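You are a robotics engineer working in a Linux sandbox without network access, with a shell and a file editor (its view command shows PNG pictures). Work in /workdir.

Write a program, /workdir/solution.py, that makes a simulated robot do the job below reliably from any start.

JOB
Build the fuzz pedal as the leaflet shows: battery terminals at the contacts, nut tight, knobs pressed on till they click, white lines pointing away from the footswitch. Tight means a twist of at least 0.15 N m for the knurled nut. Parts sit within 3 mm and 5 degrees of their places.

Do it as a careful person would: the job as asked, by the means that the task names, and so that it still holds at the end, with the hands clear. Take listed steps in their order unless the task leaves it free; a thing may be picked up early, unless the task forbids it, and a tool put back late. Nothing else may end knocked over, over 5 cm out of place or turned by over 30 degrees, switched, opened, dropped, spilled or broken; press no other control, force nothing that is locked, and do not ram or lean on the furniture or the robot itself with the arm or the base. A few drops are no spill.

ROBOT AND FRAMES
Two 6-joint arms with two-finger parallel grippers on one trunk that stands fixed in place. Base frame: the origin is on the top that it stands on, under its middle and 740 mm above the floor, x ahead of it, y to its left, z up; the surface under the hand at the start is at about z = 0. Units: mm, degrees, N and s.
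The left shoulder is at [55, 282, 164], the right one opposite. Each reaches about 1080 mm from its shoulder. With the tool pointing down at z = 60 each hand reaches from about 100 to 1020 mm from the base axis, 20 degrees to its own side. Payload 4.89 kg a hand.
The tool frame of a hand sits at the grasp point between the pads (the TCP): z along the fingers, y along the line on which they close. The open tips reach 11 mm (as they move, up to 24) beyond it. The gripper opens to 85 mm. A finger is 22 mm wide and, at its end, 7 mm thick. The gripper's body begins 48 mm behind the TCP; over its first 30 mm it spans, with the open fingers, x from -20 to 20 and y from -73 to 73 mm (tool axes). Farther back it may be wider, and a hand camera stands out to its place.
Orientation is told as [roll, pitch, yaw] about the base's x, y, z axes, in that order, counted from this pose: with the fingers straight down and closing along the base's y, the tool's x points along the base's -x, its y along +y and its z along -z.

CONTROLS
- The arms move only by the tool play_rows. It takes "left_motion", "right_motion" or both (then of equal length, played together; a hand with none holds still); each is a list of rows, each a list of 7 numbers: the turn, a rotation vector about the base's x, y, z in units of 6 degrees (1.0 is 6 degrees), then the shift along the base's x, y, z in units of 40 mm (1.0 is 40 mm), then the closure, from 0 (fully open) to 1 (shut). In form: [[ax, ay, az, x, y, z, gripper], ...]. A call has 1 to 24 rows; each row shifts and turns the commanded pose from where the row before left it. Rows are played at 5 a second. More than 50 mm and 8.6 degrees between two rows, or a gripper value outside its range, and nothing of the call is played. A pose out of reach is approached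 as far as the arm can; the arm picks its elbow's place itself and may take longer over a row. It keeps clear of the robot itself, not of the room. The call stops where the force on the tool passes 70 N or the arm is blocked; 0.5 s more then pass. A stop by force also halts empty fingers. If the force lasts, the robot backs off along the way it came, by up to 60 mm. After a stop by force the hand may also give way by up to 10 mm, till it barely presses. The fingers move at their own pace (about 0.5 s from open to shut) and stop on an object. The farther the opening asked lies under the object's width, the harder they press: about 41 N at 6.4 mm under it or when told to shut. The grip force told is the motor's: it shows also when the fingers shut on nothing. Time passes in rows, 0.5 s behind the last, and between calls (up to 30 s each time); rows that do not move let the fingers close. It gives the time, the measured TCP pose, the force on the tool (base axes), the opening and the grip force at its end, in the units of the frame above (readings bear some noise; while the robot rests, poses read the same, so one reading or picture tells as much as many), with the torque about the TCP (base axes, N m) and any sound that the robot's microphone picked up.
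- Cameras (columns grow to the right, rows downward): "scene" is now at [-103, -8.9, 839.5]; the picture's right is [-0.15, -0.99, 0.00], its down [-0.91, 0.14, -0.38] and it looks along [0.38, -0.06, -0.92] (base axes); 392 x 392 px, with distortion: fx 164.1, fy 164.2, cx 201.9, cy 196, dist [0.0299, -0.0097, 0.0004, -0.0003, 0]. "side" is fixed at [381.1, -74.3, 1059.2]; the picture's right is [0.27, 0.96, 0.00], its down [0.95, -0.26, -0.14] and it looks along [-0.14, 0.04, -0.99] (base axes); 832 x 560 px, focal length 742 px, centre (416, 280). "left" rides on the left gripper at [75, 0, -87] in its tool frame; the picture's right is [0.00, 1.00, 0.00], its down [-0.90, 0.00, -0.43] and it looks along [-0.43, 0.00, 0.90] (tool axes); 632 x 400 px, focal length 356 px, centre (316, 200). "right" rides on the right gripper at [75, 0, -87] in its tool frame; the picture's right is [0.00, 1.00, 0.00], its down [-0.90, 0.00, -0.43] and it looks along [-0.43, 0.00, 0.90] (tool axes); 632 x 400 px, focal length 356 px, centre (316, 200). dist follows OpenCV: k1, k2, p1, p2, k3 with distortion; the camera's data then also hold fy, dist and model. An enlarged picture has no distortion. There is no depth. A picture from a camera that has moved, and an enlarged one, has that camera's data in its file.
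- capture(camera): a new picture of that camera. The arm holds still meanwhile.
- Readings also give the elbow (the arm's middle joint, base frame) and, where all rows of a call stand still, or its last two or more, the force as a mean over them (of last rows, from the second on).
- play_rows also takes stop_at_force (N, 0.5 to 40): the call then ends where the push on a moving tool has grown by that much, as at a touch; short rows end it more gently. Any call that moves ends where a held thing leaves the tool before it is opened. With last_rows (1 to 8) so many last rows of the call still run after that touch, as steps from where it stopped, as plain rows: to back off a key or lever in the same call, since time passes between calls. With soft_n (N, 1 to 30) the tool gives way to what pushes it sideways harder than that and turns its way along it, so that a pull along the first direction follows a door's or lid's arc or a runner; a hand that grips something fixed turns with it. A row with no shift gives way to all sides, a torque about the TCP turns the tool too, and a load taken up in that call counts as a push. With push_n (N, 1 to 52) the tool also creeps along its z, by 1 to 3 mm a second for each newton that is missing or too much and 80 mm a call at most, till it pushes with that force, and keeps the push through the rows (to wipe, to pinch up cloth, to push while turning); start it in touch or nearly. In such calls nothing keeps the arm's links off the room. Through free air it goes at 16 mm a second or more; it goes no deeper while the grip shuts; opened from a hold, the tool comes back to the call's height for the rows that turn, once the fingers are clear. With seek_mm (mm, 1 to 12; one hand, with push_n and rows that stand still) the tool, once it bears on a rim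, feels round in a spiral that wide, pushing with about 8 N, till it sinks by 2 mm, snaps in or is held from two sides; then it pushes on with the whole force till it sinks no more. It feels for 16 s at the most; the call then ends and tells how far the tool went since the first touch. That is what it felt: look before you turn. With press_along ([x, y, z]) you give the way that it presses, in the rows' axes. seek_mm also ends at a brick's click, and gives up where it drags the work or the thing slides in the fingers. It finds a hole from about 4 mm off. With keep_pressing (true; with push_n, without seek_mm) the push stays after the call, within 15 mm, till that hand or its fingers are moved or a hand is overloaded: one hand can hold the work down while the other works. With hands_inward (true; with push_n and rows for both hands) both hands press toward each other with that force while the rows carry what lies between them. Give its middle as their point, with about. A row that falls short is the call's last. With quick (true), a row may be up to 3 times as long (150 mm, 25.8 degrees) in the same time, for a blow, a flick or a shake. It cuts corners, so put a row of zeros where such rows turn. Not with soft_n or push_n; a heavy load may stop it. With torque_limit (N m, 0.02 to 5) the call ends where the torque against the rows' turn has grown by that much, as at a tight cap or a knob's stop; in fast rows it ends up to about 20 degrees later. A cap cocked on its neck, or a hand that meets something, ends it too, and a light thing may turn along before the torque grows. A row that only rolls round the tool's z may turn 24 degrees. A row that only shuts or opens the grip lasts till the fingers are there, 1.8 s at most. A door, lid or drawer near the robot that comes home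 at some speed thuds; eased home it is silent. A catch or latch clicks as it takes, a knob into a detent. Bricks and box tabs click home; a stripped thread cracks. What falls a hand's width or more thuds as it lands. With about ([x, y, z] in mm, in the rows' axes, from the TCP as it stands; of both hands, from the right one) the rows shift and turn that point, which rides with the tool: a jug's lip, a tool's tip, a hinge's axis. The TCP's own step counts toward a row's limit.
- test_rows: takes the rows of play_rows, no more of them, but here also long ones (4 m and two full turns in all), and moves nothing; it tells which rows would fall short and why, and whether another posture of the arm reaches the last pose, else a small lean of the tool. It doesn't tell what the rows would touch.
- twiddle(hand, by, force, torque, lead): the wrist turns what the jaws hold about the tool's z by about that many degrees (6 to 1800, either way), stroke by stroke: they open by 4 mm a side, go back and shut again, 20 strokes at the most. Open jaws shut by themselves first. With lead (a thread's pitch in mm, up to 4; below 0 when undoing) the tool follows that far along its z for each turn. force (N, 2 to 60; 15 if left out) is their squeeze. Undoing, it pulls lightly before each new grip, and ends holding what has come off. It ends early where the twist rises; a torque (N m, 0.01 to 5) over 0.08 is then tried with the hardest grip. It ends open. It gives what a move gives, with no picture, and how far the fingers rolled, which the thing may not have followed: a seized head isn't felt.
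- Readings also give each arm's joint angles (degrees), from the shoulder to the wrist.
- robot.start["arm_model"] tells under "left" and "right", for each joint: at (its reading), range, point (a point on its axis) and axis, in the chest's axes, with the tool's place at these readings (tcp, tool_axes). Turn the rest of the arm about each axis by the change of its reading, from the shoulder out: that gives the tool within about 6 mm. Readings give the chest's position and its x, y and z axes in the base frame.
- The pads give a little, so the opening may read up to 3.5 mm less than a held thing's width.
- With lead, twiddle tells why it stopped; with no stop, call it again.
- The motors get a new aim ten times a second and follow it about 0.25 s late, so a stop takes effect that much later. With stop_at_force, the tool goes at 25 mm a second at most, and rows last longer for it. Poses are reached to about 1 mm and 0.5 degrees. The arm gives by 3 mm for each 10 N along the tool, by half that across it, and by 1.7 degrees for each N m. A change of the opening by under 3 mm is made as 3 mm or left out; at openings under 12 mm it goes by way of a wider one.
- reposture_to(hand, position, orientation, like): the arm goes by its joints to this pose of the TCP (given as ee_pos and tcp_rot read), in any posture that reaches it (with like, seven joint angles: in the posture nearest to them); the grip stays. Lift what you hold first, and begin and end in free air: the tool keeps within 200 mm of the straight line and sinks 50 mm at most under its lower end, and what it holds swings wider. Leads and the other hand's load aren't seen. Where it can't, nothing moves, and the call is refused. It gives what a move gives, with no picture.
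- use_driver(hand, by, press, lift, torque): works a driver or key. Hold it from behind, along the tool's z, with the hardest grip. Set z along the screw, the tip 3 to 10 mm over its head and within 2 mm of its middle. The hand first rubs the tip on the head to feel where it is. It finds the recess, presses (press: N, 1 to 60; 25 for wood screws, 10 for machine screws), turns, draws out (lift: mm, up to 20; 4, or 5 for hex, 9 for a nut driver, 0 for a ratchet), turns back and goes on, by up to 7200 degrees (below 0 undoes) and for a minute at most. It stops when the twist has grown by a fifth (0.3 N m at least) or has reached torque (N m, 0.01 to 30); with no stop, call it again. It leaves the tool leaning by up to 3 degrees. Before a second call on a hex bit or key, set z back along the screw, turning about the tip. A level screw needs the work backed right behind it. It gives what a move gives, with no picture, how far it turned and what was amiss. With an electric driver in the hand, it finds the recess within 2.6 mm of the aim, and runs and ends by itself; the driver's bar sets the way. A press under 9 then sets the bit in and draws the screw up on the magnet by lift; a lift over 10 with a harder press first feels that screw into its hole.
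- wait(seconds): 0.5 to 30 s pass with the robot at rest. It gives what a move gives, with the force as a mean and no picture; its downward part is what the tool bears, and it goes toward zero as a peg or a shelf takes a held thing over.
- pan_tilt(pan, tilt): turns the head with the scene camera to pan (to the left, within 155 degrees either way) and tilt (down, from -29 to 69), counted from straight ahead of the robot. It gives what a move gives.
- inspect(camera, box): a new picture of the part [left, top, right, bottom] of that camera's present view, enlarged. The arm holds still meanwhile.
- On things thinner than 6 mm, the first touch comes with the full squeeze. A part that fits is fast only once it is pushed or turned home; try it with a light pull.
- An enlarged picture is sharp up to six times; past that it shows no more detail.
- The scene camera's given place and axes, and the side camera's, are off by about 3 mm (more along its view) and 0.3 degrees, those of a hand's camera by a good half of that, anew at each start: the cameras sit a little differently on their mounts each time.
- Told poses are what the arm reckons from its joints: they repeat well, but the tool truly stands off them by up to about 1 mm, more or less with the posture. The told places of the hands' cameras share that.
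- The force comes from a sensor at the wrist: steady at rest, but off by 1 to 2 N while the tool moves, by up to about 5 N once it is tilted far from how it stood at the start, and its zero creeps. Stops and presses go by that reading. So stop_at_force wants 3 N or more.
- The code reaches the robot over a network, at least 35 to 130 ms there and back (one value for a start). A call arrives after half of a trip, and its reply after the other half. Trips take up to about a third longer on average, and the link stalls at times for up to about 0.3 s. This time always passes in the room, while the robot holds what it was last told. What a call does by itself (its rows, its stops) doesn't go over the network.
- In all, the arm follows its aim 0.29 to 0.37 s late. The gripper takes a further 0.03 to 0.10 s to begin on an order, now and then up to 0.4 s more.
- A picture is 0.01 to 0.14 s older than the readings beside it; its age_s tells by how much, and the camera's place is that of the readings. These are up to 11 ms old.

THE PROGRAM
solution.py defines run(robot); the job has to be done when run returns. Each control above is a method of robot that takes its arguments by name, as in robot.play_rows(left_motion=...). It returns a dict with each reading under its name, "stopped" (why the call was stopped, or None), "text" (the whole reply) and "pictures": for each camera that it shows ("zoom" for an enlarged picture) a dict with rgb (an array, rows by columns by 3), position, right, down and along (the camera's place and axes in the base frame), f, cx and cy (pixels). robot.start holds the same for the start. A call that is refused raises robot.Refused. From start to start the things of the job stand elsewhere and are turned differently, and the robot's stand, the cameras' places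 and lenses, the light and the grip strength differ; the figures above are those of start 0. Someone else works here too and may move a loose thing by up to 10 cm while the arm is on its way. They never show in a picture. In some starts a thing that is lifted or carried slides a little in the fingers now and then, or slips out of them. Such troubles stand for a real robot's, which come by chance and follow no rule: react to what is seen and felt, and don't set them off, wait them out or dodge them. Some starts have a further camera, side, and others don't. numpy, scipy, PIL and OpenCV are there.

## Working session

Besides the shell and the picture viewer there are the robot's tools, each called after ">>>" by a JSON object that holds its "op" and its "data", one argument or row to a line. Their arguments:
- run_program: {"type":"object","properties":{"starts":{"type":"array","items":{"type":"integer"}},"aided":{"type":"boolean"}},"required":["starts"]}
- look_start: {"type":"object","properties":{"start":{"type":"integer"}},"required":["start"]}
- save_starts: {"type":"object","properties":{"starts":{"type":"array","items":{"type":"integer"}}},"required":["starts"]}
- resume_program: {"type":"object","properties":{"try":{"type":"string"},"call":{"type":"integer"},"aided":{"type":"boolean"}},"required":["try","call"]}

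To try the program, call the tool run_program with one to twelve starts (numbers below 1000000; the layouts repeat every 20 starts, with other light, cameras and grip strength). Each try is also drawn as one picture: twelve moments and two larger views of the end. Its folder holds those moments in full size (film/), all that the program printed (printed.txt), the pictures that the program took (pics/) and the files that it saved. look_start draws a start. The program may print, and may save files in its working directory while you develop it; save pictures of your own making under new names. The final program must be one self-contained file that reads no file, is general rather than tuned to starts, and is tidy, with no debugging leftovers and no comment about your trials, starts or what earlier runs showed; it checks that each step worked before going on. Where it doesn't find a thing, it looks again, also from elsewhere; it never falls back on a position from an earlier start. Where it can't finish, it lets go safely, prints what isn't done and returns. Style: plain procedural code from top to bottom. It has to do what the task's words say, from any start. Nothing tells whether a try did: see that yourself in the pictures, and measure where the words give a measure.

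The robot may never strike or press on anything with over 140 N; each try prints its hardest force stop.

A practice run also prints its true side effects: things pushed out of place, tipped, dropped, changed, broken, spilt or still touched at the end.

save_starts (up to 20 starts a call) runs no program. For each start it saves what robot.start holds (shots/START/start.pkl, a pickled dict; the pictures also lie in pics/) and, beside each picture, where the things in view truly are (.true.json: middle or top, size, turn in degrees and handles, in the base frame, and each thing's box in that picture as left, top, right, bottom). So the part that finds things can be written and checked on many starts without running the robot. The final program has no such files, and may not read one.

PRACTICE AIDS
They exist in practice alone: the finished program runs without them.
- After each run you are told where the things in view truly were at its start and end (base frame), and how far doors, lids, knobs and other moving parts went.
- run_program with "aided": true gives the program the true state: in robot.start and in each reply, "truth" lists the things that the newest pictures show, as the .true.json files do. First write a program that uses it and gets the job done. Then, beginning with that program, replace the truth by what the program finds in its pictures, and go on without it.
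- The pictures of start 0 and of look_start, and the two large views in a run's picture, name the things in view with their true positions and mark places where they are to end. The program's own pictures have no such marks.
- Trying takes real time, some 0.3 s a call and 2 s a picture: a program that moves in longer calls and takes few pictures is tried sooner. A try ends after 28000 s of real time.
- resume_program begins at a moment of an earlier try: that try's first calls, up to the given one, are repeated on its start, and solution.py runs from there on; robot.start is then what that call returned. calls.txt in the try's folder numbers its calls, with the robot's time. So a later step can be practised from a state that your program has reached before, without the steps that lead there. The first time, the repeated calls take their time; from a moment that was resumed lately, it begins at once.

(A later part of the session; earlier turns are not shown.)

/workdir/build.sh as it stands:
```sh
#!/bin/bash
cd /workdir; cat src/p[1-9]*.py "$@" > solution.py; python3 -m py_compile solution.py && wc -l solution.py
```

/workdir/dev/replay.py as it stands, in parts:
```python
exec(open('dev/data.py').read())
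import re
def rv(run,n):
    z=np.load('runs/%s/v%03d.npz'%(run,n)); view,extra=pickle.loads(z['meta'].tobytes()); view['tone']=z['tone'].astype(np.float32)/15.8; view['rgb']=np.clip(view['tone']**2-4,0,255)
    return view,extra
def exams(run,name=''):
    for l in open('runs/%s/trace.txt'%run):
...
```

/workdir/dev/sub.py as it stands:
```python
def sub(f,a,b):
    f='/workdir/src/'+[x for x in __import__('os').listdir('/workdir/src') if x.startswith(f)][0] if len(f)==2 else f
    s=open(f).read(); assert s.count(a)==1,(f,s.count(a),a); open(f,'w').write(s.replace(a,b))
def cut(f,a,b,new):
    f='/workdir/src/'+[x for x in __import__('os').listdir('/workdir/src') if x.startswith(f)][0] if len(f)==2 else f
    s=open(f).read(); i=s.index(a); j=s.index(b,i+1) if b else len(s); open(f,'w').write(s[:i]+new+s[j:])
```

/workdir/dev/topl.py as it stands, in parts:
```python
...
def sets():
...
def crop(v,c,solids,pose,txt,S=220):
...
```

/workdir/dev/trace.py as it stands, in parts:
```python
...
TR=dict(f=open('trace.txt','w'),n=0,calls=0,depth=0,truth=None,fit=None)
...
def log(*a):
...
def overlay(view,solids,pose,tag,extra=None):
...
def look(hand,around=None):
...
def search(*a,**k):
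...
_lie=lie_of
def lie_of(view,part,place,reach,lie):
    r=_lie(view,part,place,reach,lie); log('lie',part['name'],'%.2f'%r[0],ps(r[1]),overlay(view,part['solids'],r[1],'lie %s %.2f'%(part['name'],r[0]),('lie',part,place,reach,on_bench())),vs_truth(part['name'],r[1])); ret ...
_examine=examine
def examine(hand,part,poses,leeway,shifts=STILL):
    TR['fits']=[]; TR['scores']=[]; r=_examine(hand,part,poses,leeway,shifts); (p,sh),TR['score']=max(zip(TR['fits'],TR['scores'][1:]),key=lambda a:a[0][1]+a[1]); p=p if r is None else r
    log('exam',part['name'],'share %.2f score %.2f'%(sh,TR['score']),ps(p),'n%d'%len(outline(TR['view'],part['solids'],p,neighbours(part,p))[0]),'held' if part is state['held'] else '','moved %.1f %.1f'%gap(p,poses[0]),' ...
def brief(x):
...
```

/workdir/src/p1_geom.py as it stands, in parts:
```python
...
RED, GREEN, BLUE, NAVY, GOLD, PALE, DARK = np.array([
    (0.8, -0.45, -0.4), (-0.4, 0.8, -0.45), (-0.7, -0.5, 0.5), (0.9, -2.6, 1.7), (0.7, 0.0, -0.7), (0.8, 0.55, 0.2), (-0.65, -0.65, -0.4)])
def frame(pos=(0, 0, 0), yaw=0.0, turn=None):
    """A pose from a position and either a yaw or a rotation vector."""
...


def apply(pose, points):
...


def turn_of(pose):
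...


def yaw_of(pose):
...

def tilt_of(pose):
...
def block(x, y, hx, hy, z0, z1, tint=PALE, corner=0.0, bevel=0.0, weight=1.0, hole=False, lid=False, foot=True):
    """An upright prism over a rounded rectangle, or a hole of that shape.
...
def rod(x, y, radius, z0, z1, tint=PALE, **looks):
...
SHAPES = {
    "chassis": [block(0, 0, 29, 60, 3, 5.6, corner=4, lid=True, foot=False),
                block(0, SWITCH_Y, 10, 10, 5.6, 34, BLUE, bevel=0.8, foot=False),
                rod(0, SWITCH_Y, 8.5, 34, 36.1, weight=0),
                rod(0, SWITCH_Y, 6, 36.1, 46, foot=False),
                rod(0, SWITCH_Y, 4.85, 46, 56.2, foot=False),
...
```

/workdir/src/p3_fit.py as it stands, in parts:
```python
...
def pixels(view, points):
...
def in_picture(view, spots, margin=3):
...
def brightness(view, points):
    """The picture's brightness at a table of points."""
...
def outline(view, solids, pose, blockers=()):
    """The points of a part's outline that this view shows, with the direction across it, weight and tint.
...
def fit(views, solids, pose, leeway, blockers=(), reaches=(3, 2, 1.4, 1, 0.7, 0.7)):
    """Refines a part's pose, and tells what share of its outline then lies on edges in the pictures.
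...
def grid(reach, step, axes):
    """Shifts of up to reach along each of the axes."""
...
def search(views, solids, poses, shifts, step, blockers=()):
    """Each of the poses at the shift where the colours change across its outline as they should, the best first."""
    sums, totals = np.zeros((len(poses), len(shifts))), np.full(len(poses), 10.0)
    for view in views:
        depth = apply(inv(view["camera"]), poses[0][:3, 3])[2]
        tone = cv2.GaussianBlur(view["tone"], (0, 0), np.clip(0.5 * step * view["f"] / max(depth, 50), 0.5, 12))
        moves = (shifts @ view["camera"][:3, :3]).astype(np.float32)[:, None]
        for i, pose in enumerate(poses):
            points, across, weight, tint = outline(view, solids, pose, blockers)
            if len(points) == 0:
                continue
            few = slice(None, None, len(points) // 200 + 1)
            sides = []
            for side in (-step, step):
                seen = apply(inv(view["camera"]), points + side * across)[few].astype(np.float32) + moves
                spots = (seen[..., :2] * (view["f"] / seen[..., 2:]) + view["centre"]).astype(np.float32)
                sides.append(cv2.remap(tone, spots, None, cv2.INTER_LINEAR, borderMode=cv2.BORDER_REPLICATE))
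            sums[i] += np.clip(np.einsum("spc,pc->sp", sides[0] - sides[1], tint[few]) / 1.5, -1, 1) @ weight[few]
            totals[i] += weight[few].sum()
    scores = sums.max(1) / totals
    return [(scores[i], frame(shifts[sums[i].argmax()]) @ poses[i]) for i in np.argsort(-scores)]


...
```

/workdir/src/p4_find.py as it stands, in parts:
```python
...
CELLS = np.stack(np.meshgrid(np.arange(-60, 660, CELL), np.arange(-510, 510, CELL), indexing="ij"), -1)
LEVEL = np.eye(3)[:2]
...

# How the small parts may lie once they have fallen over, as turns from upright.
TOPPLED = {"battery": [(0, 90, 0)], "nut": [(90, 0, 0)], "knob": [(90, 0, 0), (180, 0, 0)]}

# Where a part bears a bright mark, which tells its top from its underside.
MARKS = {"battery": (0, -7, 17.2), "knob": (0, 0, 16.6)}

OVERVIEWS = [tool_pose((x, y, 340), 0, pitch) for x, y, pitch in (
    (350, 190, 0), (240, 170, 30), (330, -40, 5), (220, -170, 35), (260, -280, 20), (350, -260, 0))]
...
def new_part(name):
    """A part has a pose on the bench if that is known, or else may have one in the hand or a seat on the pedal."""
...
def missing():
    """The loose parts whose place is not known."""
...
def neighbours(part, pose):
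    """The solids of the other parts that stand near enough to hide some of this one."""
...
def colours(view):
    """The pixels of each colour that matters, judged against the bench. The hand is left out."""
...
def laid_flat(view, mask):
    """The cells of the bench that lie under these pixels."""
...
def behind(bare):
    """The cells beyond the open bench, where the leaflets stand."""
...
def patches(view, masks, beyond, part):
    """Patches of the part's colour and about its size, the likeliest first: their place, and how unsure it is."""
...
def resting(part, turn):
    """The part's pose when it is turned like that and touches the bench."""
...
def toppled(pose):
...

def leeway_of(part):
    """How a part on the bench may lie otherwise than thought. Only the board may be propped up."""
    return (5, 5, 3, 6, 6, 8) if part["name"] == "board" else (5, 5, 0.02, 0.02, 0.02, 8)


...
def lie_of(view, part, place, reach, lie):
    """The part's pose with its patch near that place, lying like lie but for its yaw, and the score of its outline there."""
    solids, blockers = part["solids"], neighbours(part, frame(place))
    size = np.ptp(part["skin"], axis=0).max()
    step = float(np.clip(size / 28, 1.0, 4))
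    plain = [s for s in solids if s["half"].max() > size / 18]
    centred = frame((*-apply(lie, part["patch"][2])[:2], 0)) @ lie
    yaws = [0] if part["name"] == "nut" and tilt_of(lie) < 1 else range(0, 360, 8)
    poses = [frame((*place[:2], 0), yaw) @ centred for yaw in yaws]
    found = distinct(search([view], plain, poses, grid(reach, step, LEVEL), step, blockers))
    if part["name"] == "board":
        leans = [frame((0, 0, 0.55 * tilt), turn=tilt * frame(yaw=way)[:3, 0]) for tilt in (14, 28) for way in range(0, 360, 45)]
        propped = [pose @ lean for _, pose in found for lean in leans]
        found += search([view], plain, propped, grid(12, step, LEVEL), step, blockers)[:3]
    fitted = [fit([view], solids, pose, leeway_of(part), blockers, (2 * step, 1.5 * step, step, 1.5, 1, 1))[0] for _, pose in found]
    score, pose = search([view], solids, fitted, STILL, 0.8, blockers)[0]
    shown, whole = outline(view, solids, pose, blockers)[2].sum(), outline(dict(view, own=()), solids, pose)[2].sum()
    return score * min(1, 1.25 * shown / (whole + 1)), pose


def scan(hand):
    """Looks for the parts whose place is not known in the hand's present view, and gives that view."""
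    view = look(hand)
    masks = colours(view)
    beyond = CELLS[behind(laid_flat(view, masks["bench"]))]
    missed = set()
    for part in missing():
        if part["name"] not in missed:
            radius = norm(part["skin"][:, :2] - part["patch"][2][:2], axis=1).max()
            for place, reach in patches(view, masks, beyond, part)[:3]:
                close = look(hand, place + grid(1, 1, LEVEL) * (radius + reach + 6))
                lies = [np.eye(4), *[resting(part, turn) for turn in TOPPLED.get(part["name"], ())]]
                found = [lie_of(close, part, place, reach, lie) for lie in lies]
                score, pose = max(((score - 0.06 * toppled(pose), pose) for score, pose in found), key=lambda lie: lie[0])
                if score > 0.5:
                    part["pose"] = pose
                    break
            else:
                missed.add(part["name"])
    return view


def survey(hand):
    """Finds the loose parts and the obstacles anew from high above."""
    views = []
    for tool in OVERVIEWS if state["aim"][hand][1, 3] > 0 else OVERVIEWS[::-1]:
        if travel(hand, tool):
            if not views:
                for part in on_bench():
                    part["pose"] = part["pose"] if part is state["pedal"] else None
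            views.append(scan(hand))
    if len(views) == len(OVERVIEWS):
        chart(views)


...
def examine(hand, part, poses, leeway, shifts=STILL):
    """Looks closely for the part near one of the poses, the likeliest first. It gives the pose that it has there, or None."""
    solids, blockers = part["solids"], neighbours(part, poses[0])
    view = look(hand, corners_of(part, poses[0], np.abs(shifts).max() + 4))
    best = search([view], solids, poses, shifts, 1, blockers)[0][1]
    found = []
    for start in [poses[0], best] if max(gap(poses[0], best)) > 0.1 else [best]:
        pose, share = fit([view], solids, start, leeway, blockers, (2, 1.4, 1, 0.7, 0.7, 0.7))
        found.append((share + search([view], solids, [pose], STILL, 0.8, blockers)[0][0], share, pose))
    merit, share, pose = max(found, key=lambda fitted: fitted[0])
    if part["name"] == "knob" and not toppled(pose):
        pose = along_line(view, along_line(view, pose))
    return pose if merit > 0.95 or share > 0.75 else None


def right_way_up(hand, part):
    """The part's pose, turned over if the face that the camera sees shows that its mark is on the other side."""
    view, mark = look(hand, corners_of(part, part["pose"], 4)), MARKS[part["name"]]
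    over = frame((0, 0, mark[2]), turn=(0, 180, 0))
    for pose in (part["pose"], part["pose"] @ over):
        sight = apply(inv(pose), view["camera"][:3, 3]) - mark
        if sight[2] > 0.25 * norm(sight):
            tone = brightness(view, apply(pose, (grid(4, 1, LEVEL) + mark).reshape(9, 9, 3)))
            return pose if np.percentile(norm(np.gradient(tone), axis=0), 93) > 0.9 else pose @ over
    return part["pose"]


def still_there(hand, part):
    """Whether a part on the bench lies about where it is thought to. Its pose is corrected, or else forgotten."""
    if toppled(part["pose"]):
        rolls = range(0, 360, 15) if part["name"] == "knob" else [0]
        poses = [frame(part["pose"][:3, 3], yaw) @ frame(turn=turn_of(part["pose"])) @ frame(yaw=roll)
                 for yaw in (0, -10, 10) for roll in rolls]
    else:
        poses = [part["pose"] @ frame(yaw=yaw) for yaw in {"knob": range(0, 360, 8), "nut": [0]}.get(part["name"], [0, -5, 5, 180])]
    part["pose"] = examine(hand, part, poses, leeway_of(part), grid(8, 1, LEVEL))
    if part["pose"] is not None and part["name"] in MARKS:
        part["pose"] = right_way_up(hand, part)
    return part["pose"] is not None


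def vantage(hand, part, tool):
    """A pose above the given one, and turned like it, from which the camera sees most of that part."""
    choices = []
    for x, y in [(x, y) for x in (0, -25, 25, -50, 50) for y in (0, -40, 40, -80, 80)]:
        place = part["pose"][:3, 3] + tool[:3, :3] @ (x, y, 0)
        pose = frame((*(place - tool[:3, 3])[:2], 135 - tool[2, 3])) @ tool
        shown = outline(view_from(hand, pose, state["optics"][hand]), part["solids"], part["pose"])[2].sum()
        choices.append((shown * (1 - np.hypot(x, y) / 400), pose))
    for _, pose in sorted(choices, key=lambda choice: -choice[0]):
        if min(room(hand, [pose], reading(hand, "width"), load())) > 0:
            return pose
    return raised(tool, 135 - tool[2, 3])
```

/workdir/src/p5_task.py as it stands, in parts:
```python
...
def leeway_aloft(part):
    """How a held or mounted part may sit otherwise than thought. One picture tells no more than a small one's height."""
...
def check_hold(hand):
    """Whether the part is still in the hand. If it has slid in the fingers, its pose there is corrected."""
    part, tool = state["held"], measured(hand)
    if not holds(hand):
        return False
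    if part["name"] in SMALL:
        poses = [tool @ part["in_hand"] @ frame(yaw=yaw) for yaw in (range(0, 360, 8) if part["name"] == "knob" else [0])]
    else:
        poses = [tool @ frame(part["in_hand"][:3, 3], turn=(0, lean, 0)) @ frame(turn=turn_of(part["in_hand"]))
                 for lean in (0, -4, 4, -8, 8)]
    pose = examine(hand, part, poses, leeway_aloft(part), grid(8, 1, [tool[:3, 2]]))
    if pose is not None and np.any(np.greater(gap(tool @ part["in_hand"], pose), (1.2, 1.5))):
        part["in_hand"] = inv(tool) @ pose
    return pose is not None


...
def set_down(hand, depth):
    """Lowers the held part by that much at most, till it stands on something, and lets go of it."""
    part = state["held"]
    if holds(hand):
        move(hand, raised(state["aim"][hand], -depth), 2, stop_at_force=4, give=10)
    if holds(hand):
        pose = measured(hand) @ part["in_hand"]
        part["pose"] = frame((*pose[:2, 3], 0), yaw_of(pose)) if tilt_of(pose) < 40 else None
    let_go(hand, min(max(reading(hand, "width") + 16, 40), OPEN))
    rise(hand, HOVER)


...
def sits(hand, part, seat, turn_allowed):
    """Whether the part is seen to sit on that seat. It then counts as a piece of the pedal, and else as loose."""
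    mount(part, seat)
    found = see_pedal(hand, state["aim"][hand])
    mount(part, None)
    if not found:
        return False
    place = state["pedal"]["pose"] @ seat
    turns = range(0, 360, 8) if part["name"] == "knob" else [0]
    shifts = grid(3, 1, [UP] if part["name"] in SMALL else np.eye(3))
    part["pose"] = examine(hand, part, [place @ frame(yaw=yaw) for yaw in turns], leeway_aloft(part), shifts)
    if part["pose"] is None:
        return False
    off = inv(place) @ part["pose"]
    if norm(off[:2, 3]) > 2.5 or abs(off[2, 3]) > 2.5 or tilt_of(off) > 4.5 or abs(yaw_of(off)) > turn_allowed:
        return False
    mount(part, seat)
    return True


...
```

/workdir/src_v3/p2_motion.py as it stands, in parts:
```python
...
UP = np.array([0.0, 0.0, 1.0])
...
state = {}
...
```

View /tmp/m.png

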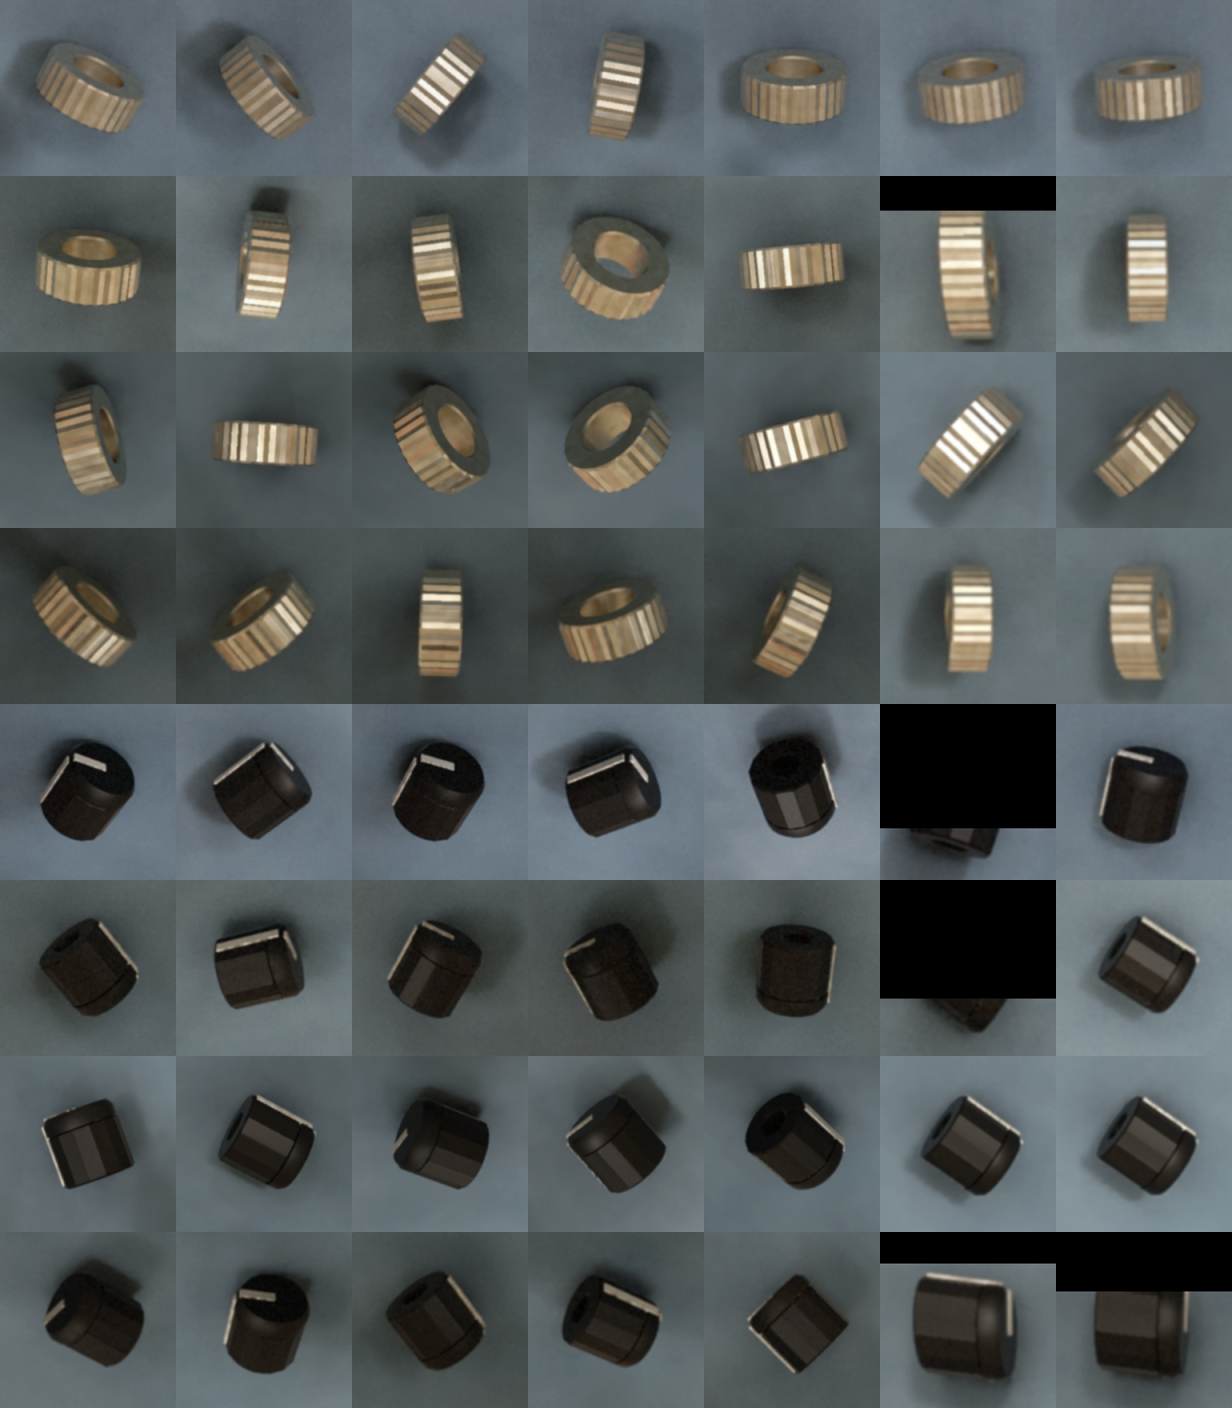

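```bash
cd /workdir && cat > /tmp/a.py <<'E'
exec(open('dev/topl.py').read())
RIM=[rod(0,0,11.7,0,9.1)]
KNOB=[rod(0, 0, 8.38, 0, 16.3, DARK, bevel=1),block(0, 3.8, 1.05, 3.8, 16.4, 16.7, lid=True, foot=False, weight=3),block(0,8.55,1.05,0.1,0.5,15,weight=2)]
def job(a):
    name,q,vs=a; c=np.array(q['centre'],float); ims=[]; txt=[]; rng=np.random.default_rng(1)
    state['parts']=[]
    for run,n in vs:
        v=rv(run,n)[0]
        if not in_picture(v,pixels(v,c),50): continue
        part=new_part(name); place=np.r_[c[:2]+rng.uniform(-3,3,2),8]
        if name=='knob': part['solids']=KNOB
        up=max(lie_of(v,part,place,7,resting(part,t))[0] for t in [(0,0,0)]+[(180,0,0)]*(name=='knob'))
        if name=='nut': part['solids']=RIM; lies=[resting(part,(90,0,0))]
        else: lies=[resting(part,turn_of(frame(turn=(90,0,0))@frame(yaw=r))) for r in range(0,360,20)]
        s,p=max((lie_of(v,part,place,7,l) for l in lies),key=lambda a:a[0])
        mid=apply(p,(0,0,4.5 if name=='nut' else 8.2)); ax=np.degrees(np.arctan2(p[1,2],p[0,2]))
        sh=fit([v],part['solids'],p,leeway_of(part),(),(2,1.4,1,.7,.7,.7))[1]
        txt.append('%.2f/%.2f s%.1f %4.0f e%.0f'%(s,up,sh,ax%(180 if name=='nut' else 360),norm((mid-c)[:2]))); ims.append(crop(v,c,part['solids'],p,'%.2f %.2f'%(s,up)))
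    return name,txt,np.hstack(ims+[ims[0]*0]*(7-len(ims)))
with Pool(2) as P: R=P.map(job,sorted(sets(),key=lambda s:s[0]!='nut'))
for name,txt,_ in R: print(name,' | '.join(txt))
cv2.imwrite('/tmp/m.png',cv2.resize(np.vstack([r[2] for r in R[:4]+R[4::3]])[:,:,::-1],None,fx=.8,fy=.8,interpolation=cv2.INTER_AREA))
E
time python3 /tmp/a.py
```

```text
nut 0.42/0.21 s0.7    7 e1 | 0.41/0.27 s0.8    4 e1 | 0.53/0.19 s0.5    6 e1 | 0.61/0.25 s0.7    8 e0 | 0.48/0.16 s0.9    7 e1 | 0.36/0.15 s0.9    7 e1 | 0.40/0.22 s0.6   93 e6
nut 0.57/0.19 s0.8   90 e1 | 0.57/0.18 s0.8   96 e0 | 0.83/0.21 s0.9   88 e1 | 0.50/0.22 s0.9   88 e1 | 0.81/0.25 s0.6   90 e0 | 0.80/0.25 s0.5   91 e1
nut 0.57/0.20 s0.7   37 e0 | 0.70/0.21 s0.7   45 e1 | 0.52/0.16 s0.5   29 e1 | 0.48/0.28 s0.5   66 e1 | 0.73/0.27 s0.7   46 e0 | 0.62/0.22 s0.7   43 e1 | 0.44/0.25 s0.7   42 e1
nut 0.66/0.22 s0.6   82 e1 | 0.52/0.19 s0.6   98 e2 | 0.84/0.21 s0.8   90 e2 | 0.43/0.30 s0.7   91 e1 | 0.66/0.20 s0.6   95 e2 | 0.74/0.25 s0.7   93 e2 | 0.46/0.21 s0.5   83 e2
knob 0.79/0.66 s0.8  162 e0 | 0.74/0.62 s0.6   54 e4 | 0.83/0.67 s0.7  342 e1 | 0.89/0.63 s0.8  165 e1 | 0.82/0.72 s0.8  163 e1 | 0.84/0.77 s0.8  254 e2
knob 0.85/0.67 s0.8   66 e1 | 0.89/0.70 s1.0   58 e0 | 0.89/0.61 s1.0  329 e1 | 0.89/0.63 s1.0  329 e1 | 0.86/0.58 s0.9  239 e0 | 0.89/0.63 s0.9   58 e0 | 0.89/0.62 s0.8  239 e0
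knob 0.89/0.58 s1.0   26 e1 | 0.81/0.72 s0.8   27 e1 | 0.86/0.69 s1.0   26 e1 | 0.78/0.74 s0.6  350 e3 | 0.89/0.60 s1.0   26 e1 | 0.87/0.69 s0.9  207 e1 | 0.89/0.60 s1.0  296 e2
knob 0.89/0.57 s0.9   56 e0 | 0.84/0.63 s0.7  199 e3 | 0.81/0.56 s0.9  236 e1 | 0.84/0.60 s0.9  237 e2 | 0.88/0.77 s1.0   56 e1 | 0.87/0.77 s1.0   56 e1
knob 0.81/0.63 s0.5   90 e1 | 0.79/0.68 s0.6   86 e2 | 0.92/0.65 s1.0  179 e1 | 0.81/0.63 s0.9  359 e1 | 0.88/0.70 s0.9  178 e1 | 0.77/0.63 s0.6  272 e1
knob 0.80/0.80 s1.0  180 e1 | 0.89/0.58 s1.0   91 e0 | 0.86/0.70 s0.9  179 e1 | 0.89/0.57 s1.0  271 e0 | 0.89/0.58 s1.0  271 e0 | 0.89/0.72 s1.0  181 e0 | 0.87/0.73 s1.0    0 e0
knob 0.89/0.59 s1.0  145 e0 | 0.89/0.66 s0.9   54 e0 | 0.82/0.70 s1.0  234 e1 | 0.82/0.65 s0.9  235 e0 | 0.85/0.65 s0.8   54 e0 | 0.89/0.72 s0.9   54 e1 | 0.89/0.62 s0.9   54 e1
knob 0.87/0.72 s0.8   51 e1 | 0.86/0.64 s0.9   48 e1 | 0.79/0.64 s0.6   49 e3 | 0.83/0.68 s0.6  192 e2 | 0.87/0.68 s0.9   47 e1 | 0.89/0.67 s0.9   47 e1
knob 0.83/0.69 s0.9  231 e0 | 0.88/0.65 s1.0   52 e0 | 0.89/0.60 s1.0  322 e0 | 0.84/0.71 s0.7   59 e0 | 0.89/0.65 s0.9   51 e1 | 0.89/0.67 s0.9   52 e2 | 0.89/0.61 s1.0   52 e2
knob 0.85/0.70 s0.9  263 e1 | 0.77/0.77 s1.0  264 e2 | 0.89/0.58 s0.9   83 e1 | 0.81/0.69 s0.7   82 e1 | 0.89/0.58 s0.9  264 e2
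knob 0.88/0.61 s1.0  242 e1 | 0.81/0.45 s0.8   62 e3 | 0.89/0.69 s1.0   62 e0 | 0.89/0.68 s1.0  241 e1 | 0.90/0.66 s1.0   62 e1 | 0.84/0.68 s0.7   62 e3 | 0.81/0.60 s0.5   22 e2
knob 0.89/0.62 s0.9   90 e1 | 0.90/0.72 s0.9   90 e2 | 0.89/0.60 s1.0  271 e1 | 0.89/0.57 s1.0    2 e1 | 0.89/0.59 s0.9   91 e0 | 0.87/0.66 s0.6  354 e2 | 0.89/0.75 s1.0   91 e1
real	1m55.510s
user	3m42.321s
sys	0m0.283s
```

```bash
cd /workdir && cat > /tmp/e.py <<'E'
exec(open('dev/sub.py').read())
sub('p3','''    scores = sums.max(1) / totals
    return [(scores[i], frame(shifts[sums[i].argmax()]) @ poses[i]) for i in np.argsort(-scores)]
''','''    best = sums.max(1)
    return [(best[i] / totals[i], frame(shifts[sums[i].argmax()]) @ poses[i]) for i in np.argsort(-best / np.sqrt(totals))]
''')
E
python3 /tmp/e.py; cat > /tmp/a.py <<'E'
exec(open('dev/topl.py').read())
RIM=[rod(0,0,11.7,0,9.1,2*GOLD)]
KNOB=[rod(0, 0, 8.38, 0, 16.3, DARK, bevel=1),block(0, 3.8, 1.05, 3.8, 16.4, 16.7, lid=True, foot=False, weight=3),block(0,8.55,1.05,0.1,0.5,15,weight=2)]
def job(a):
    name,q,vs=a; c=np.array(q['centre'],float); ims=[]; txt=[]; rng=np.random.default_rng(1)
    state['parts']=[]
    for run,n in vs:
        v=rv(run,n)[0]
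        if not in_picture(v,pixels(v,c),50): continue
        part=new_part(name); place=np.r_[c[:2]+rng.uniform(-3,3,2),8]
        z=lambda a:a[0]*outline(v,part['solids'],a[1])[2].sum()**.5
        if name=='knob': part['solids']=KNOB
        up=max(z(lie_of(v,part,place,7,resting(part,t))) for t in [(0,0,0)]+[(180,0,0)]*(name=='knob'))
        if name=='nut': part['solids']=RIM; lies=[resting(part,(90,0,0))]
        else: lies=[resting(part,turn_of(frame(turn=(90,0,0))@frame(yaw=r))) for r in range(0,360,20)]
        s,p=max((lie_of(v,part,place,7,l) for l in lies),key=z)
        mid=apply(p,(0,0,4.5 if name=='nut' else 8.2)); ax=np.degrees(np.arctan2(p[1,2],p[0,2]))
        sh=fit([v],part['solids'],p,leeway_of(part),(),(2,1.4,1,.7,.7,.7))[1]
        txt.append('%.2f %.0f/%.0f s%.1f %4.0f e%.0f'%(s,z((s,p)),up,sh,ax%(180 if name=='nut' else 360),norm((mid-c)[:2]))); ims.append(crop(v,c,part['solids'],p,'%.2f %.2f'%(s,up)))
    return name,txt,np.hstack(ims+[ims[0]*0]*(7-len(ims)))
with Pool(2) as P: R=P.map(job,sorted(sets(),key=lambda s:s[0]!='nut'))
for name,txt,_ in R: print(name,' | '.join(txt))
cv2.imwrite('/tmp/m.png',cv2.resize(np.vstack([r[2] for r in R[:2]+R[4::2]])[:,:,::-1],None,fx=.8,fy=.8,interpolation=cv2.INTER_AREA))
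E
time python3 /tmp/a.py
```

```text
nut 0.73 7/2 s0.9    4 e1 | 0.71 7/3 s0.8    4 e1 | 0.89 8/2 s0.6    6 e1 | 0.83 8/3 s0.7    7 e1 | 0.74 7/2 s0.8    7 e1 | 0.70 7/2 s0.9    7 e1 | 0.70 7/3 s0.8    6 e1
nut 0.72 7/2 s0.8   90 e0 | 0.72 7/2 s0.7   96 e0 | 0.80 8/3 s0.9   88 e1 | 0.73 7/3 s0.9   89 e1 | 0.89 8/3 s0.5   91 e0 | 0.87 8/3 s0.5   91 e1
nut 0.71 7/2 s0.7   39 e0 | 0.89 8/2 s0.5   44 e1 | 0.74 7/2 s0.9   42 e1 | 0.73 7/3 s0.9   47 e0 | 0.90 8/3 s0.5   45 e0 | 0.80 8/3 s0.7   41 e1 | 0.72 7/3 s0.5   49 e1
nut 0.71 7/3 s0.9   85 e1 | 0.71 7/2 s0.8   92 e1 | 0.85 8/2 s0.8   90 e2 | 0.66 6/4 s0.7   91 e1 | 0.76 7/2 s0.6   95 e2 | 0.82 8/3 s0.7   93 e1 | 0.74 7/2 s0.7   89 e2
knob 0.79 11/6 s0.8  162 e0 | 0.70 9/6 s0.7  161 e2 | 0.80 11/6 s0.9  163 e1 | 0.89 12/6 s0.8  165 e1 | 0.82 9/8 s0.8  163 e1 | 0.84 10/7 s0.7  174 e1
knob 0.85 10/6 s0.8   66 e1 | 0.84 9/7 s0.6   58 e0 | 0.89 8/5 s1.0  329 e1 | 0.89 8/5 s1.0  329 e1 | 0.81 9/7 s0.7   69 e1 | 0.89 8/6 s0.9   58 e0 | 0.76 8/6 s0.9  239 e0
knob 0.89 8/5 s1.0   26 e1 | 0.71 9/7 s0.9  207 e1 | 0.70 8/6 s0.5  189 e3 | 0.77 9/7 s0.6  350 e3 | 0.89 8/5 s1.0   26 e1 | 0.87 10/7 s0.9  207 e1 | 0.73 8/6 s0.5   92 e3
knob 0.81 8/6 s0.9   56 e0 | 0.84 11/7 s0.9   57 e2 | 0.71 9/6 s0.9   56 e1 | 0.82 10/6 s0.9   60 e2 | 0.88 8/7 s1.0   56 e1 | 0.85 9/7 s0.9   56 e1
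knob 0.69 8/6 s0.7  215 e4 | 0.70 8/6 s0.6  321 e2 | 0.92 12/6 s1.0  179 e1 | 0.70 8/6 s0.7  214 e3 | 0.88 8/6 s0.9  178 e1 | 0.64 9/8 s0.7  169 e3
knob 0.73 8/7 s0.8  180 e1 | 0.89 8/6 s1.0   91 e0 | 0.77 9/8 s0.8  180 e1 | 0.89 8/5 s1.0  271 e0 | 0.89 8/7 s1.0  271 e0 | 0.89 8/7 s1.0  181 e0 | 0.87 8/7 s1.0    0 e0
knob 0.89 8/6 s1.0  145 e0 | 0.79 9/6 s0.5  117 e1 | 0.79 9/6 s0.8   62 e1 | 0.81 9/7 s0.8   64 e0 | 0.85 9/6 s0.8   54 e0 | 0.74 9/7 s0.4  183 e1 | 0.74 8/8 s0.6  104 e3
knob 0.85 10/7 s0.8   51 e1 | 0.86 8/6 s0.9   48 e1 | 0.79 9/6 s0.6   49 e3 | 0.83 10/6 s0.6  192 e2 | 0.87 8/6 s0.9   47 e1 | 0.89 8/7 s0.9   47 e1
knob 0.83 10/6 s1.0   52 e0 | 0.88 8/6 s1.0   52 e0 | 0.89 8/5 s1.0  322 e0 | 0.84 10/6 s0.7   59 e0 | 0.67 9/7 s0.6  217 e1 | 0.89 8/6 s0.9   52 e2 | 0.89 8/8 s1.0   52 e2
knob 0.83 10/6 s0.9   85 e1 | 0.71 9/7 s0.8   82 e2 | 0.83 9/6 s1.0   83 e1 | 0.81 9/6 s0.7   82 e1 | 0.89 8/5 s0.9  264 e2
knob 0.88 8/6 s1.0  242 e1 | 0.81 7/5 s0.8  241 e3 | 0.89 8/7 s1.0   63 e0 | 0.75 8/6 s0.9  242 e1 | 0.89 12/6 s0.9  243 e1 | 0.74 8/7 s0.7   61 e1 | 0.69 9/7 s0.7  243 e1
knob 0.89 8/6 s0.9   90 e1 | 0.90 11/6 s0.9   90 e2 | 0.89 8/6 s1.0  271 e1 | 0.89 8/6 s1.0    2 e1 | 0.81 9/6 s1.0   91 e1 | 0.82 9/7 s0.8   87 e2 | 0.89 8/7 s1.0   91 e1
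real	1m54.590s
user	3m40.809s
sys	0m0.242s
```

```bash
cd /workdir && cat > /tmp/e.py <<'E'
exec(open('dev/sub.py').read())
sub('p3','''    best = sums.max(1)
    return [(best[i] / totals[i], frame(shifts[sums[i].argmax()]) @ poses[i]) for i in np.argsort(-best / np.sqrt(totals))]
''','''    scores = sums.max(1) / totals
    return [(scores[i], frame(shifts[sums[i].argmax()]) @ poses[i]) for i in np.argsort(-scores)]
''')
cut('p4','# How the small parts may lie','# Where a part bears','''# What shows of the parts that can fall over, when they have.
FALLEN = {"battery": SHAPES["battery"], "nut": [rod(0, 0, 11.7, 0, 9.1, 2 * GOLD)], "knob": SHAPES["knob"][:1]}

''')
sub('p4','''def leeway_of(part):''','''def solids_of(part, pose):
    return FALLEN[part["name"]] if toppled(pose) else part["solids"]


def leeway_of(part):''')
sub('p4','''    solids, blockers = part["solids"], neighbours(part, frame(place))''','''    solids, blockers = solids_of(part, lie), neighbours(part, frame(place))''')
sub('p4','''    solids, blockers = part["solids"], neighbours(part, poses[0])''','''    solids, blockers = solids_of(part, poses[0]), neighbours(part, poses[0])''')
sub('p4','''part["name"] == "nut" and tilt_of(lie) < 1 else''','''part["name"] == "nut" and not toppled(lie) else''')
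cut('p4','def scan(hand):','def survey(hand):','''def right_way_up(view, pose, mark):
    """The pose, turned over if the face that the camera sees shows that the mark is on the other side."""
    over = frame((0, 0, mark[2]), turn=(0, 180, 0))
    for way in (pose, pose @ over):
        sight = apply(inv(way), view["camera"][:3, 3]) - mark
        if sight[2] > 0.25 * norm(sight):
            tone = brightness(view, apply(way, (grid(4, 1, LEVEL) + mark).reshape(9, 9, 3)))
            return way if np.percentile(norm(np.gradient(tone), axis=0), 93) > 0.9 else way @ over
    return pose


def recognise(hand, part, place, reach):
    """Looks closely at a patch. It gives the part's pose, upright or fallen over, if the patch belongs to that part."""
    radius = norm(part["skin"][:, :2] - part["patch"][2][:2], axis=1).max()
    view = look(hand, place + grid(1, 1, LEVEL) * (radius + reach + 6))
    score, pose = lie_of(view, part, place, reach, np.eye(4))
    if part["name"] in FALLEN:
        fallen_score, fallen_pose = lie_of(view, part, place, reach, resting(part, (0, 90, 0)))
        if fallen_score - 0.14 > score:
            score, pose = fallen_score - 0.14, fallen_pose
    if score < 0.5:
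        return None
    return right_way_up(view, pose, MARKS[part["name"]]) if part["name"] in MARKS else pose


def scan(hand):
    """Looks for the parts whose place is not known in the hand's present view, and gives that view."""
    view = look(hand)
    masks = colours(view)
    beyond = CELLS[behind(laid_flat(view, masks["bench"]))]
    missed = set()
    for part in missing():
        if part["name"] not in missed:
            for place, reach in patches(view, masks, beyond, part)[:3]:
                part["pose"] = recognise(hand, part, place, reach)
                if part["pose"] is not None:
                    break
            else:
                missed.add(part["name"])
    return view


''')
cut('p4','def right_way_up(hand, part):','def vantage(','''def still_there(hand, part):
    """Whether a part on the bench lies about where it is thought to. Its pose is corrected, or else forgotten."""
    turns = [0] if toppled(part["pose"]) else TURNS.get(part["name"], [0, -5, 5, 180])
    poses = [part["pose"] @ frame(yaw=yaw) for yaw in turns]
    part["pose"] = examine(hand, part, poses, leeway_of(part), grid(8, 1, LEVEL))
    return part["pose"] is not None


''')
sub('p4','''OVERVIEWS = [tool''','''# The turns of the round parts that look different.
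TURNS = {"nut": [0], "knob": range(0, 360, 8)}

OVERVIEWS = [tool''')
sub('p5','''for yaw in (range(0, 360, 8) if part["name"] == "knob" else [0])]''','''for yaw in TURNS[part["name"]]]''')
sub('p5','''    turns = range(0, 360, 8) if part["name"] == "knob" else [0]
''','')
sub('p5','''[place @ frame(yaw=yaw) for yaw in turns], leeway_aloft(part), shifts)''','''poses, leeway_aloft(part), shifts)''')
sub('p5','''    shifts = grid(3, 1, [UP] if''','''    poses = [place @ frame(yaw=yaw) for yaw in TURNS.get(part["name"], [0])]
    shifts = grid(3, 1, [UP] if''')
sub('p5','''yaw_of(pose)) if tilt_of(pose) < 40 else None''','''yaw_of(pose)) if tilt_of(pose) < 12 else None''')
sub('dev/trace.py',"overlay(view,part['solids'],r[1],","overlay(view,solids_of(part,r[1]),r[1],")
sub('dev/trace.py',"overlay(TR['view'],part['solids'],p,","overlay(TR['view'],solids_of(part,p),p,")
sub('dev/trace.py',"    r=_lie(view,part,place,reach,lie); log(","    r=_lie(view,part,place,reach,lie)\n    if toppled(lie) and r[0]<0.55: return r\n    log(")
E
python3 /tmp/e.py; ./build.sh
cat > /tmp/a.py <<'E'
exec(open('dev/replay.py').read())
from multiprocessing import Pool
def job(a):
    run,n,sc=a
    v,e=rv(run,n)
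    if e[0]!='lie': return
    _,part,place,reach,bench=e; part['solids']=SHAPES[part['name']]
    state['parts']=[p for p in bench if p is not part]
    s,p=lie_of(v,part,place,reach,np.eye(4)); s2,p2=lie_of(v,part,place,reach,resting(part,(0,90,0))); m=0
    if part['name'] in MARKS and s>0.5:
        m=np.percentile(norm(np.gradient(brightness(v, apply(p, (grid(4, 1, LEVEL) + MARKS[part['name']]).reshape(9, 9, 3)))), axis=0), 93)
    return part['name'],round(float(s),2),round(float(s2),2),round(float(m),1),run[-2:],n
if __name__=='__main__':
    J=[]
    for run in sorted(glob.glob('runs/031*')+glob.glob('runs/028*')):
        for l in open(run+'/trace.txt'):
            m=re.search(r'lie (battery|nut|knob) (\S+) .* v(\d+)',l)
            if m: J.append((run[5:],int(m[3]),None))
    with Pool(2) as p: R=[r for r in p.map(job,J) if r]
    for name in FALLEN:
        Q=[r[1:] for r in R if r[0]==name]
        print(name,len(Q),'\n fallen-ish',sorted([q for q in Q if q[0]<.5],key=lambda q:-q[1])[:14],'\n least lead',sorted([q for q in Q if q[0]>.5],key=lambda q:q[0]-q[1])[:4],'\n least mark',sorted([q for q in Q if q[0]>.5],key=lambda q:q[2])[:5])
E
python3 /tmp/a.py
```

```text
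1427 solution.py
battery 51 
 fallen-ish [(0.47, 0.79, 0.0, '57', 38), (0.48, 0.79, 0.0, '57', 48), (0.4, 0.78, 0.0, '57', 62), (0.29, 0.7, 0.0, '57', 31), (0.31, 0.69, 0.0, '57', 51), (0.33, 0.65, 0.0, '57', 66), (0.28, 0.63, 0.0, '57', 60), (0.22, 0.48, 0.0, '43', 9), (0.12, 0.42, 0.0, '53', 3), (0.14, 0.4, 0.0, '53', 28), (0.13, 0.39, 0.0, '52', 3), (0.14, 0.39, 0.0, '52', 24), (0.11, 0.38, 0.0, '45', 2), (0.22, 0.38, 0.0, '57', 3)] 
 least lead [(0.78, 0.72, 0.0, '56', 3), (0.75, 0.63, 4.4, '59', 8), (0.75, 0.55, 0.0, '49', 4), (0.8, 0.56, 4.3, '49', 32)] 
 least mark [(0.75, 0.55, 0.0, '49', 4), (0.78, 0.72, 0.0, '56', 3), (0.89, 0.38, 0.1, '52', 25), (0.74, 0.26, 3.1, '47', 9), (0.85, 0.42, 3.4, '48', 29)]
nut 42 
 fallen-ish [(0.24, 0.83, 0.0, '46', 167), (0.23, 0.77, 0.0, '46', 158), (0.23, 0.73, 0.0, '46', 161), (0.23, 0.72, 0.0, '46', 187), (0.35, 0.69, 0.0, '46', 177), (0.25, 0.67, 0.0, '46', 174), (0.22, 0.66, 0.0, '46', 155), (0.13, 0.55, 0.0, '46', 178), (0.25, 0.49, 0.0, '57', 32), (0.16, 0.22, 0.0, '46', 149), (0.16, 0.22, 0.0, '46', 176), (0.13, 0.18, 0.0, '46', 154), (0.1, 0.18, 0.0, '46', 173), (0.27, 0.11, 0.0, '58', 35)] 
 least lead [(0.93, 0.88, 0.0, '47', 4), (0.93, 0.87, 0.0, '50', 4), (0.93, 0.85, 0.0, '49', 25), (0.93, 0.84, 0.0, '49', 5)] 
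 least mark [(0.93, 0.48, 0.0, '43', 11), (0.93, 0.46, 0.0, '44', 5), (0.93, 0.44, 0.0, '44', 24), (0.93, 0.37, 0.0, '45', 3), (0.93, 0.35, 0.0, '45', 27)]
knob 165 
 fallen-ish [(0.13, 0.62, 0.0, '45', 30), (0.14, 0.61, 0.0, '45', 32), (0.23, 0.54, 0.0, '47', 18), (0.37, 0.54, 0.0, '56', 10), (0.48, 0.54, 0.0, '68', 4), (0.28, 0.51, 0.0, '55', 10), (0.33, 0.5, 0.0, '44', 9), (0.28, 0.5, 0.0, '54', 8), (0.39, 0.47, 0.0, '44', 25), (0.31, 0.47, 0.0, '49', 30), (0.31, 0.46, 0.0, '45', 9), (0.28, 0.46, 0.0, '49', 11), (0.37, 0.46, 0.0, '54', 83), (0.32, 0.45, 0.0, '59', 13)] 
 least lead [(0.81, 0.86, 5.5, '58', 6), (0.8, 0.84, 5.2, '44', 30), (0.79, 0.82, 5.5, '57', 5), (0.79, 0.82, 5.5, '57', 44)] 
 least mark [(0.88, 0.72, 3.8, '57', 27), (0.9, 0.78, 3.9, '57', 25), (0.81, 0.78, 4.0, '49', 89), (0.91, 0.83, 4.1, '49', 90), (0.91, 0.79, 4.1, '57', 26)]
```

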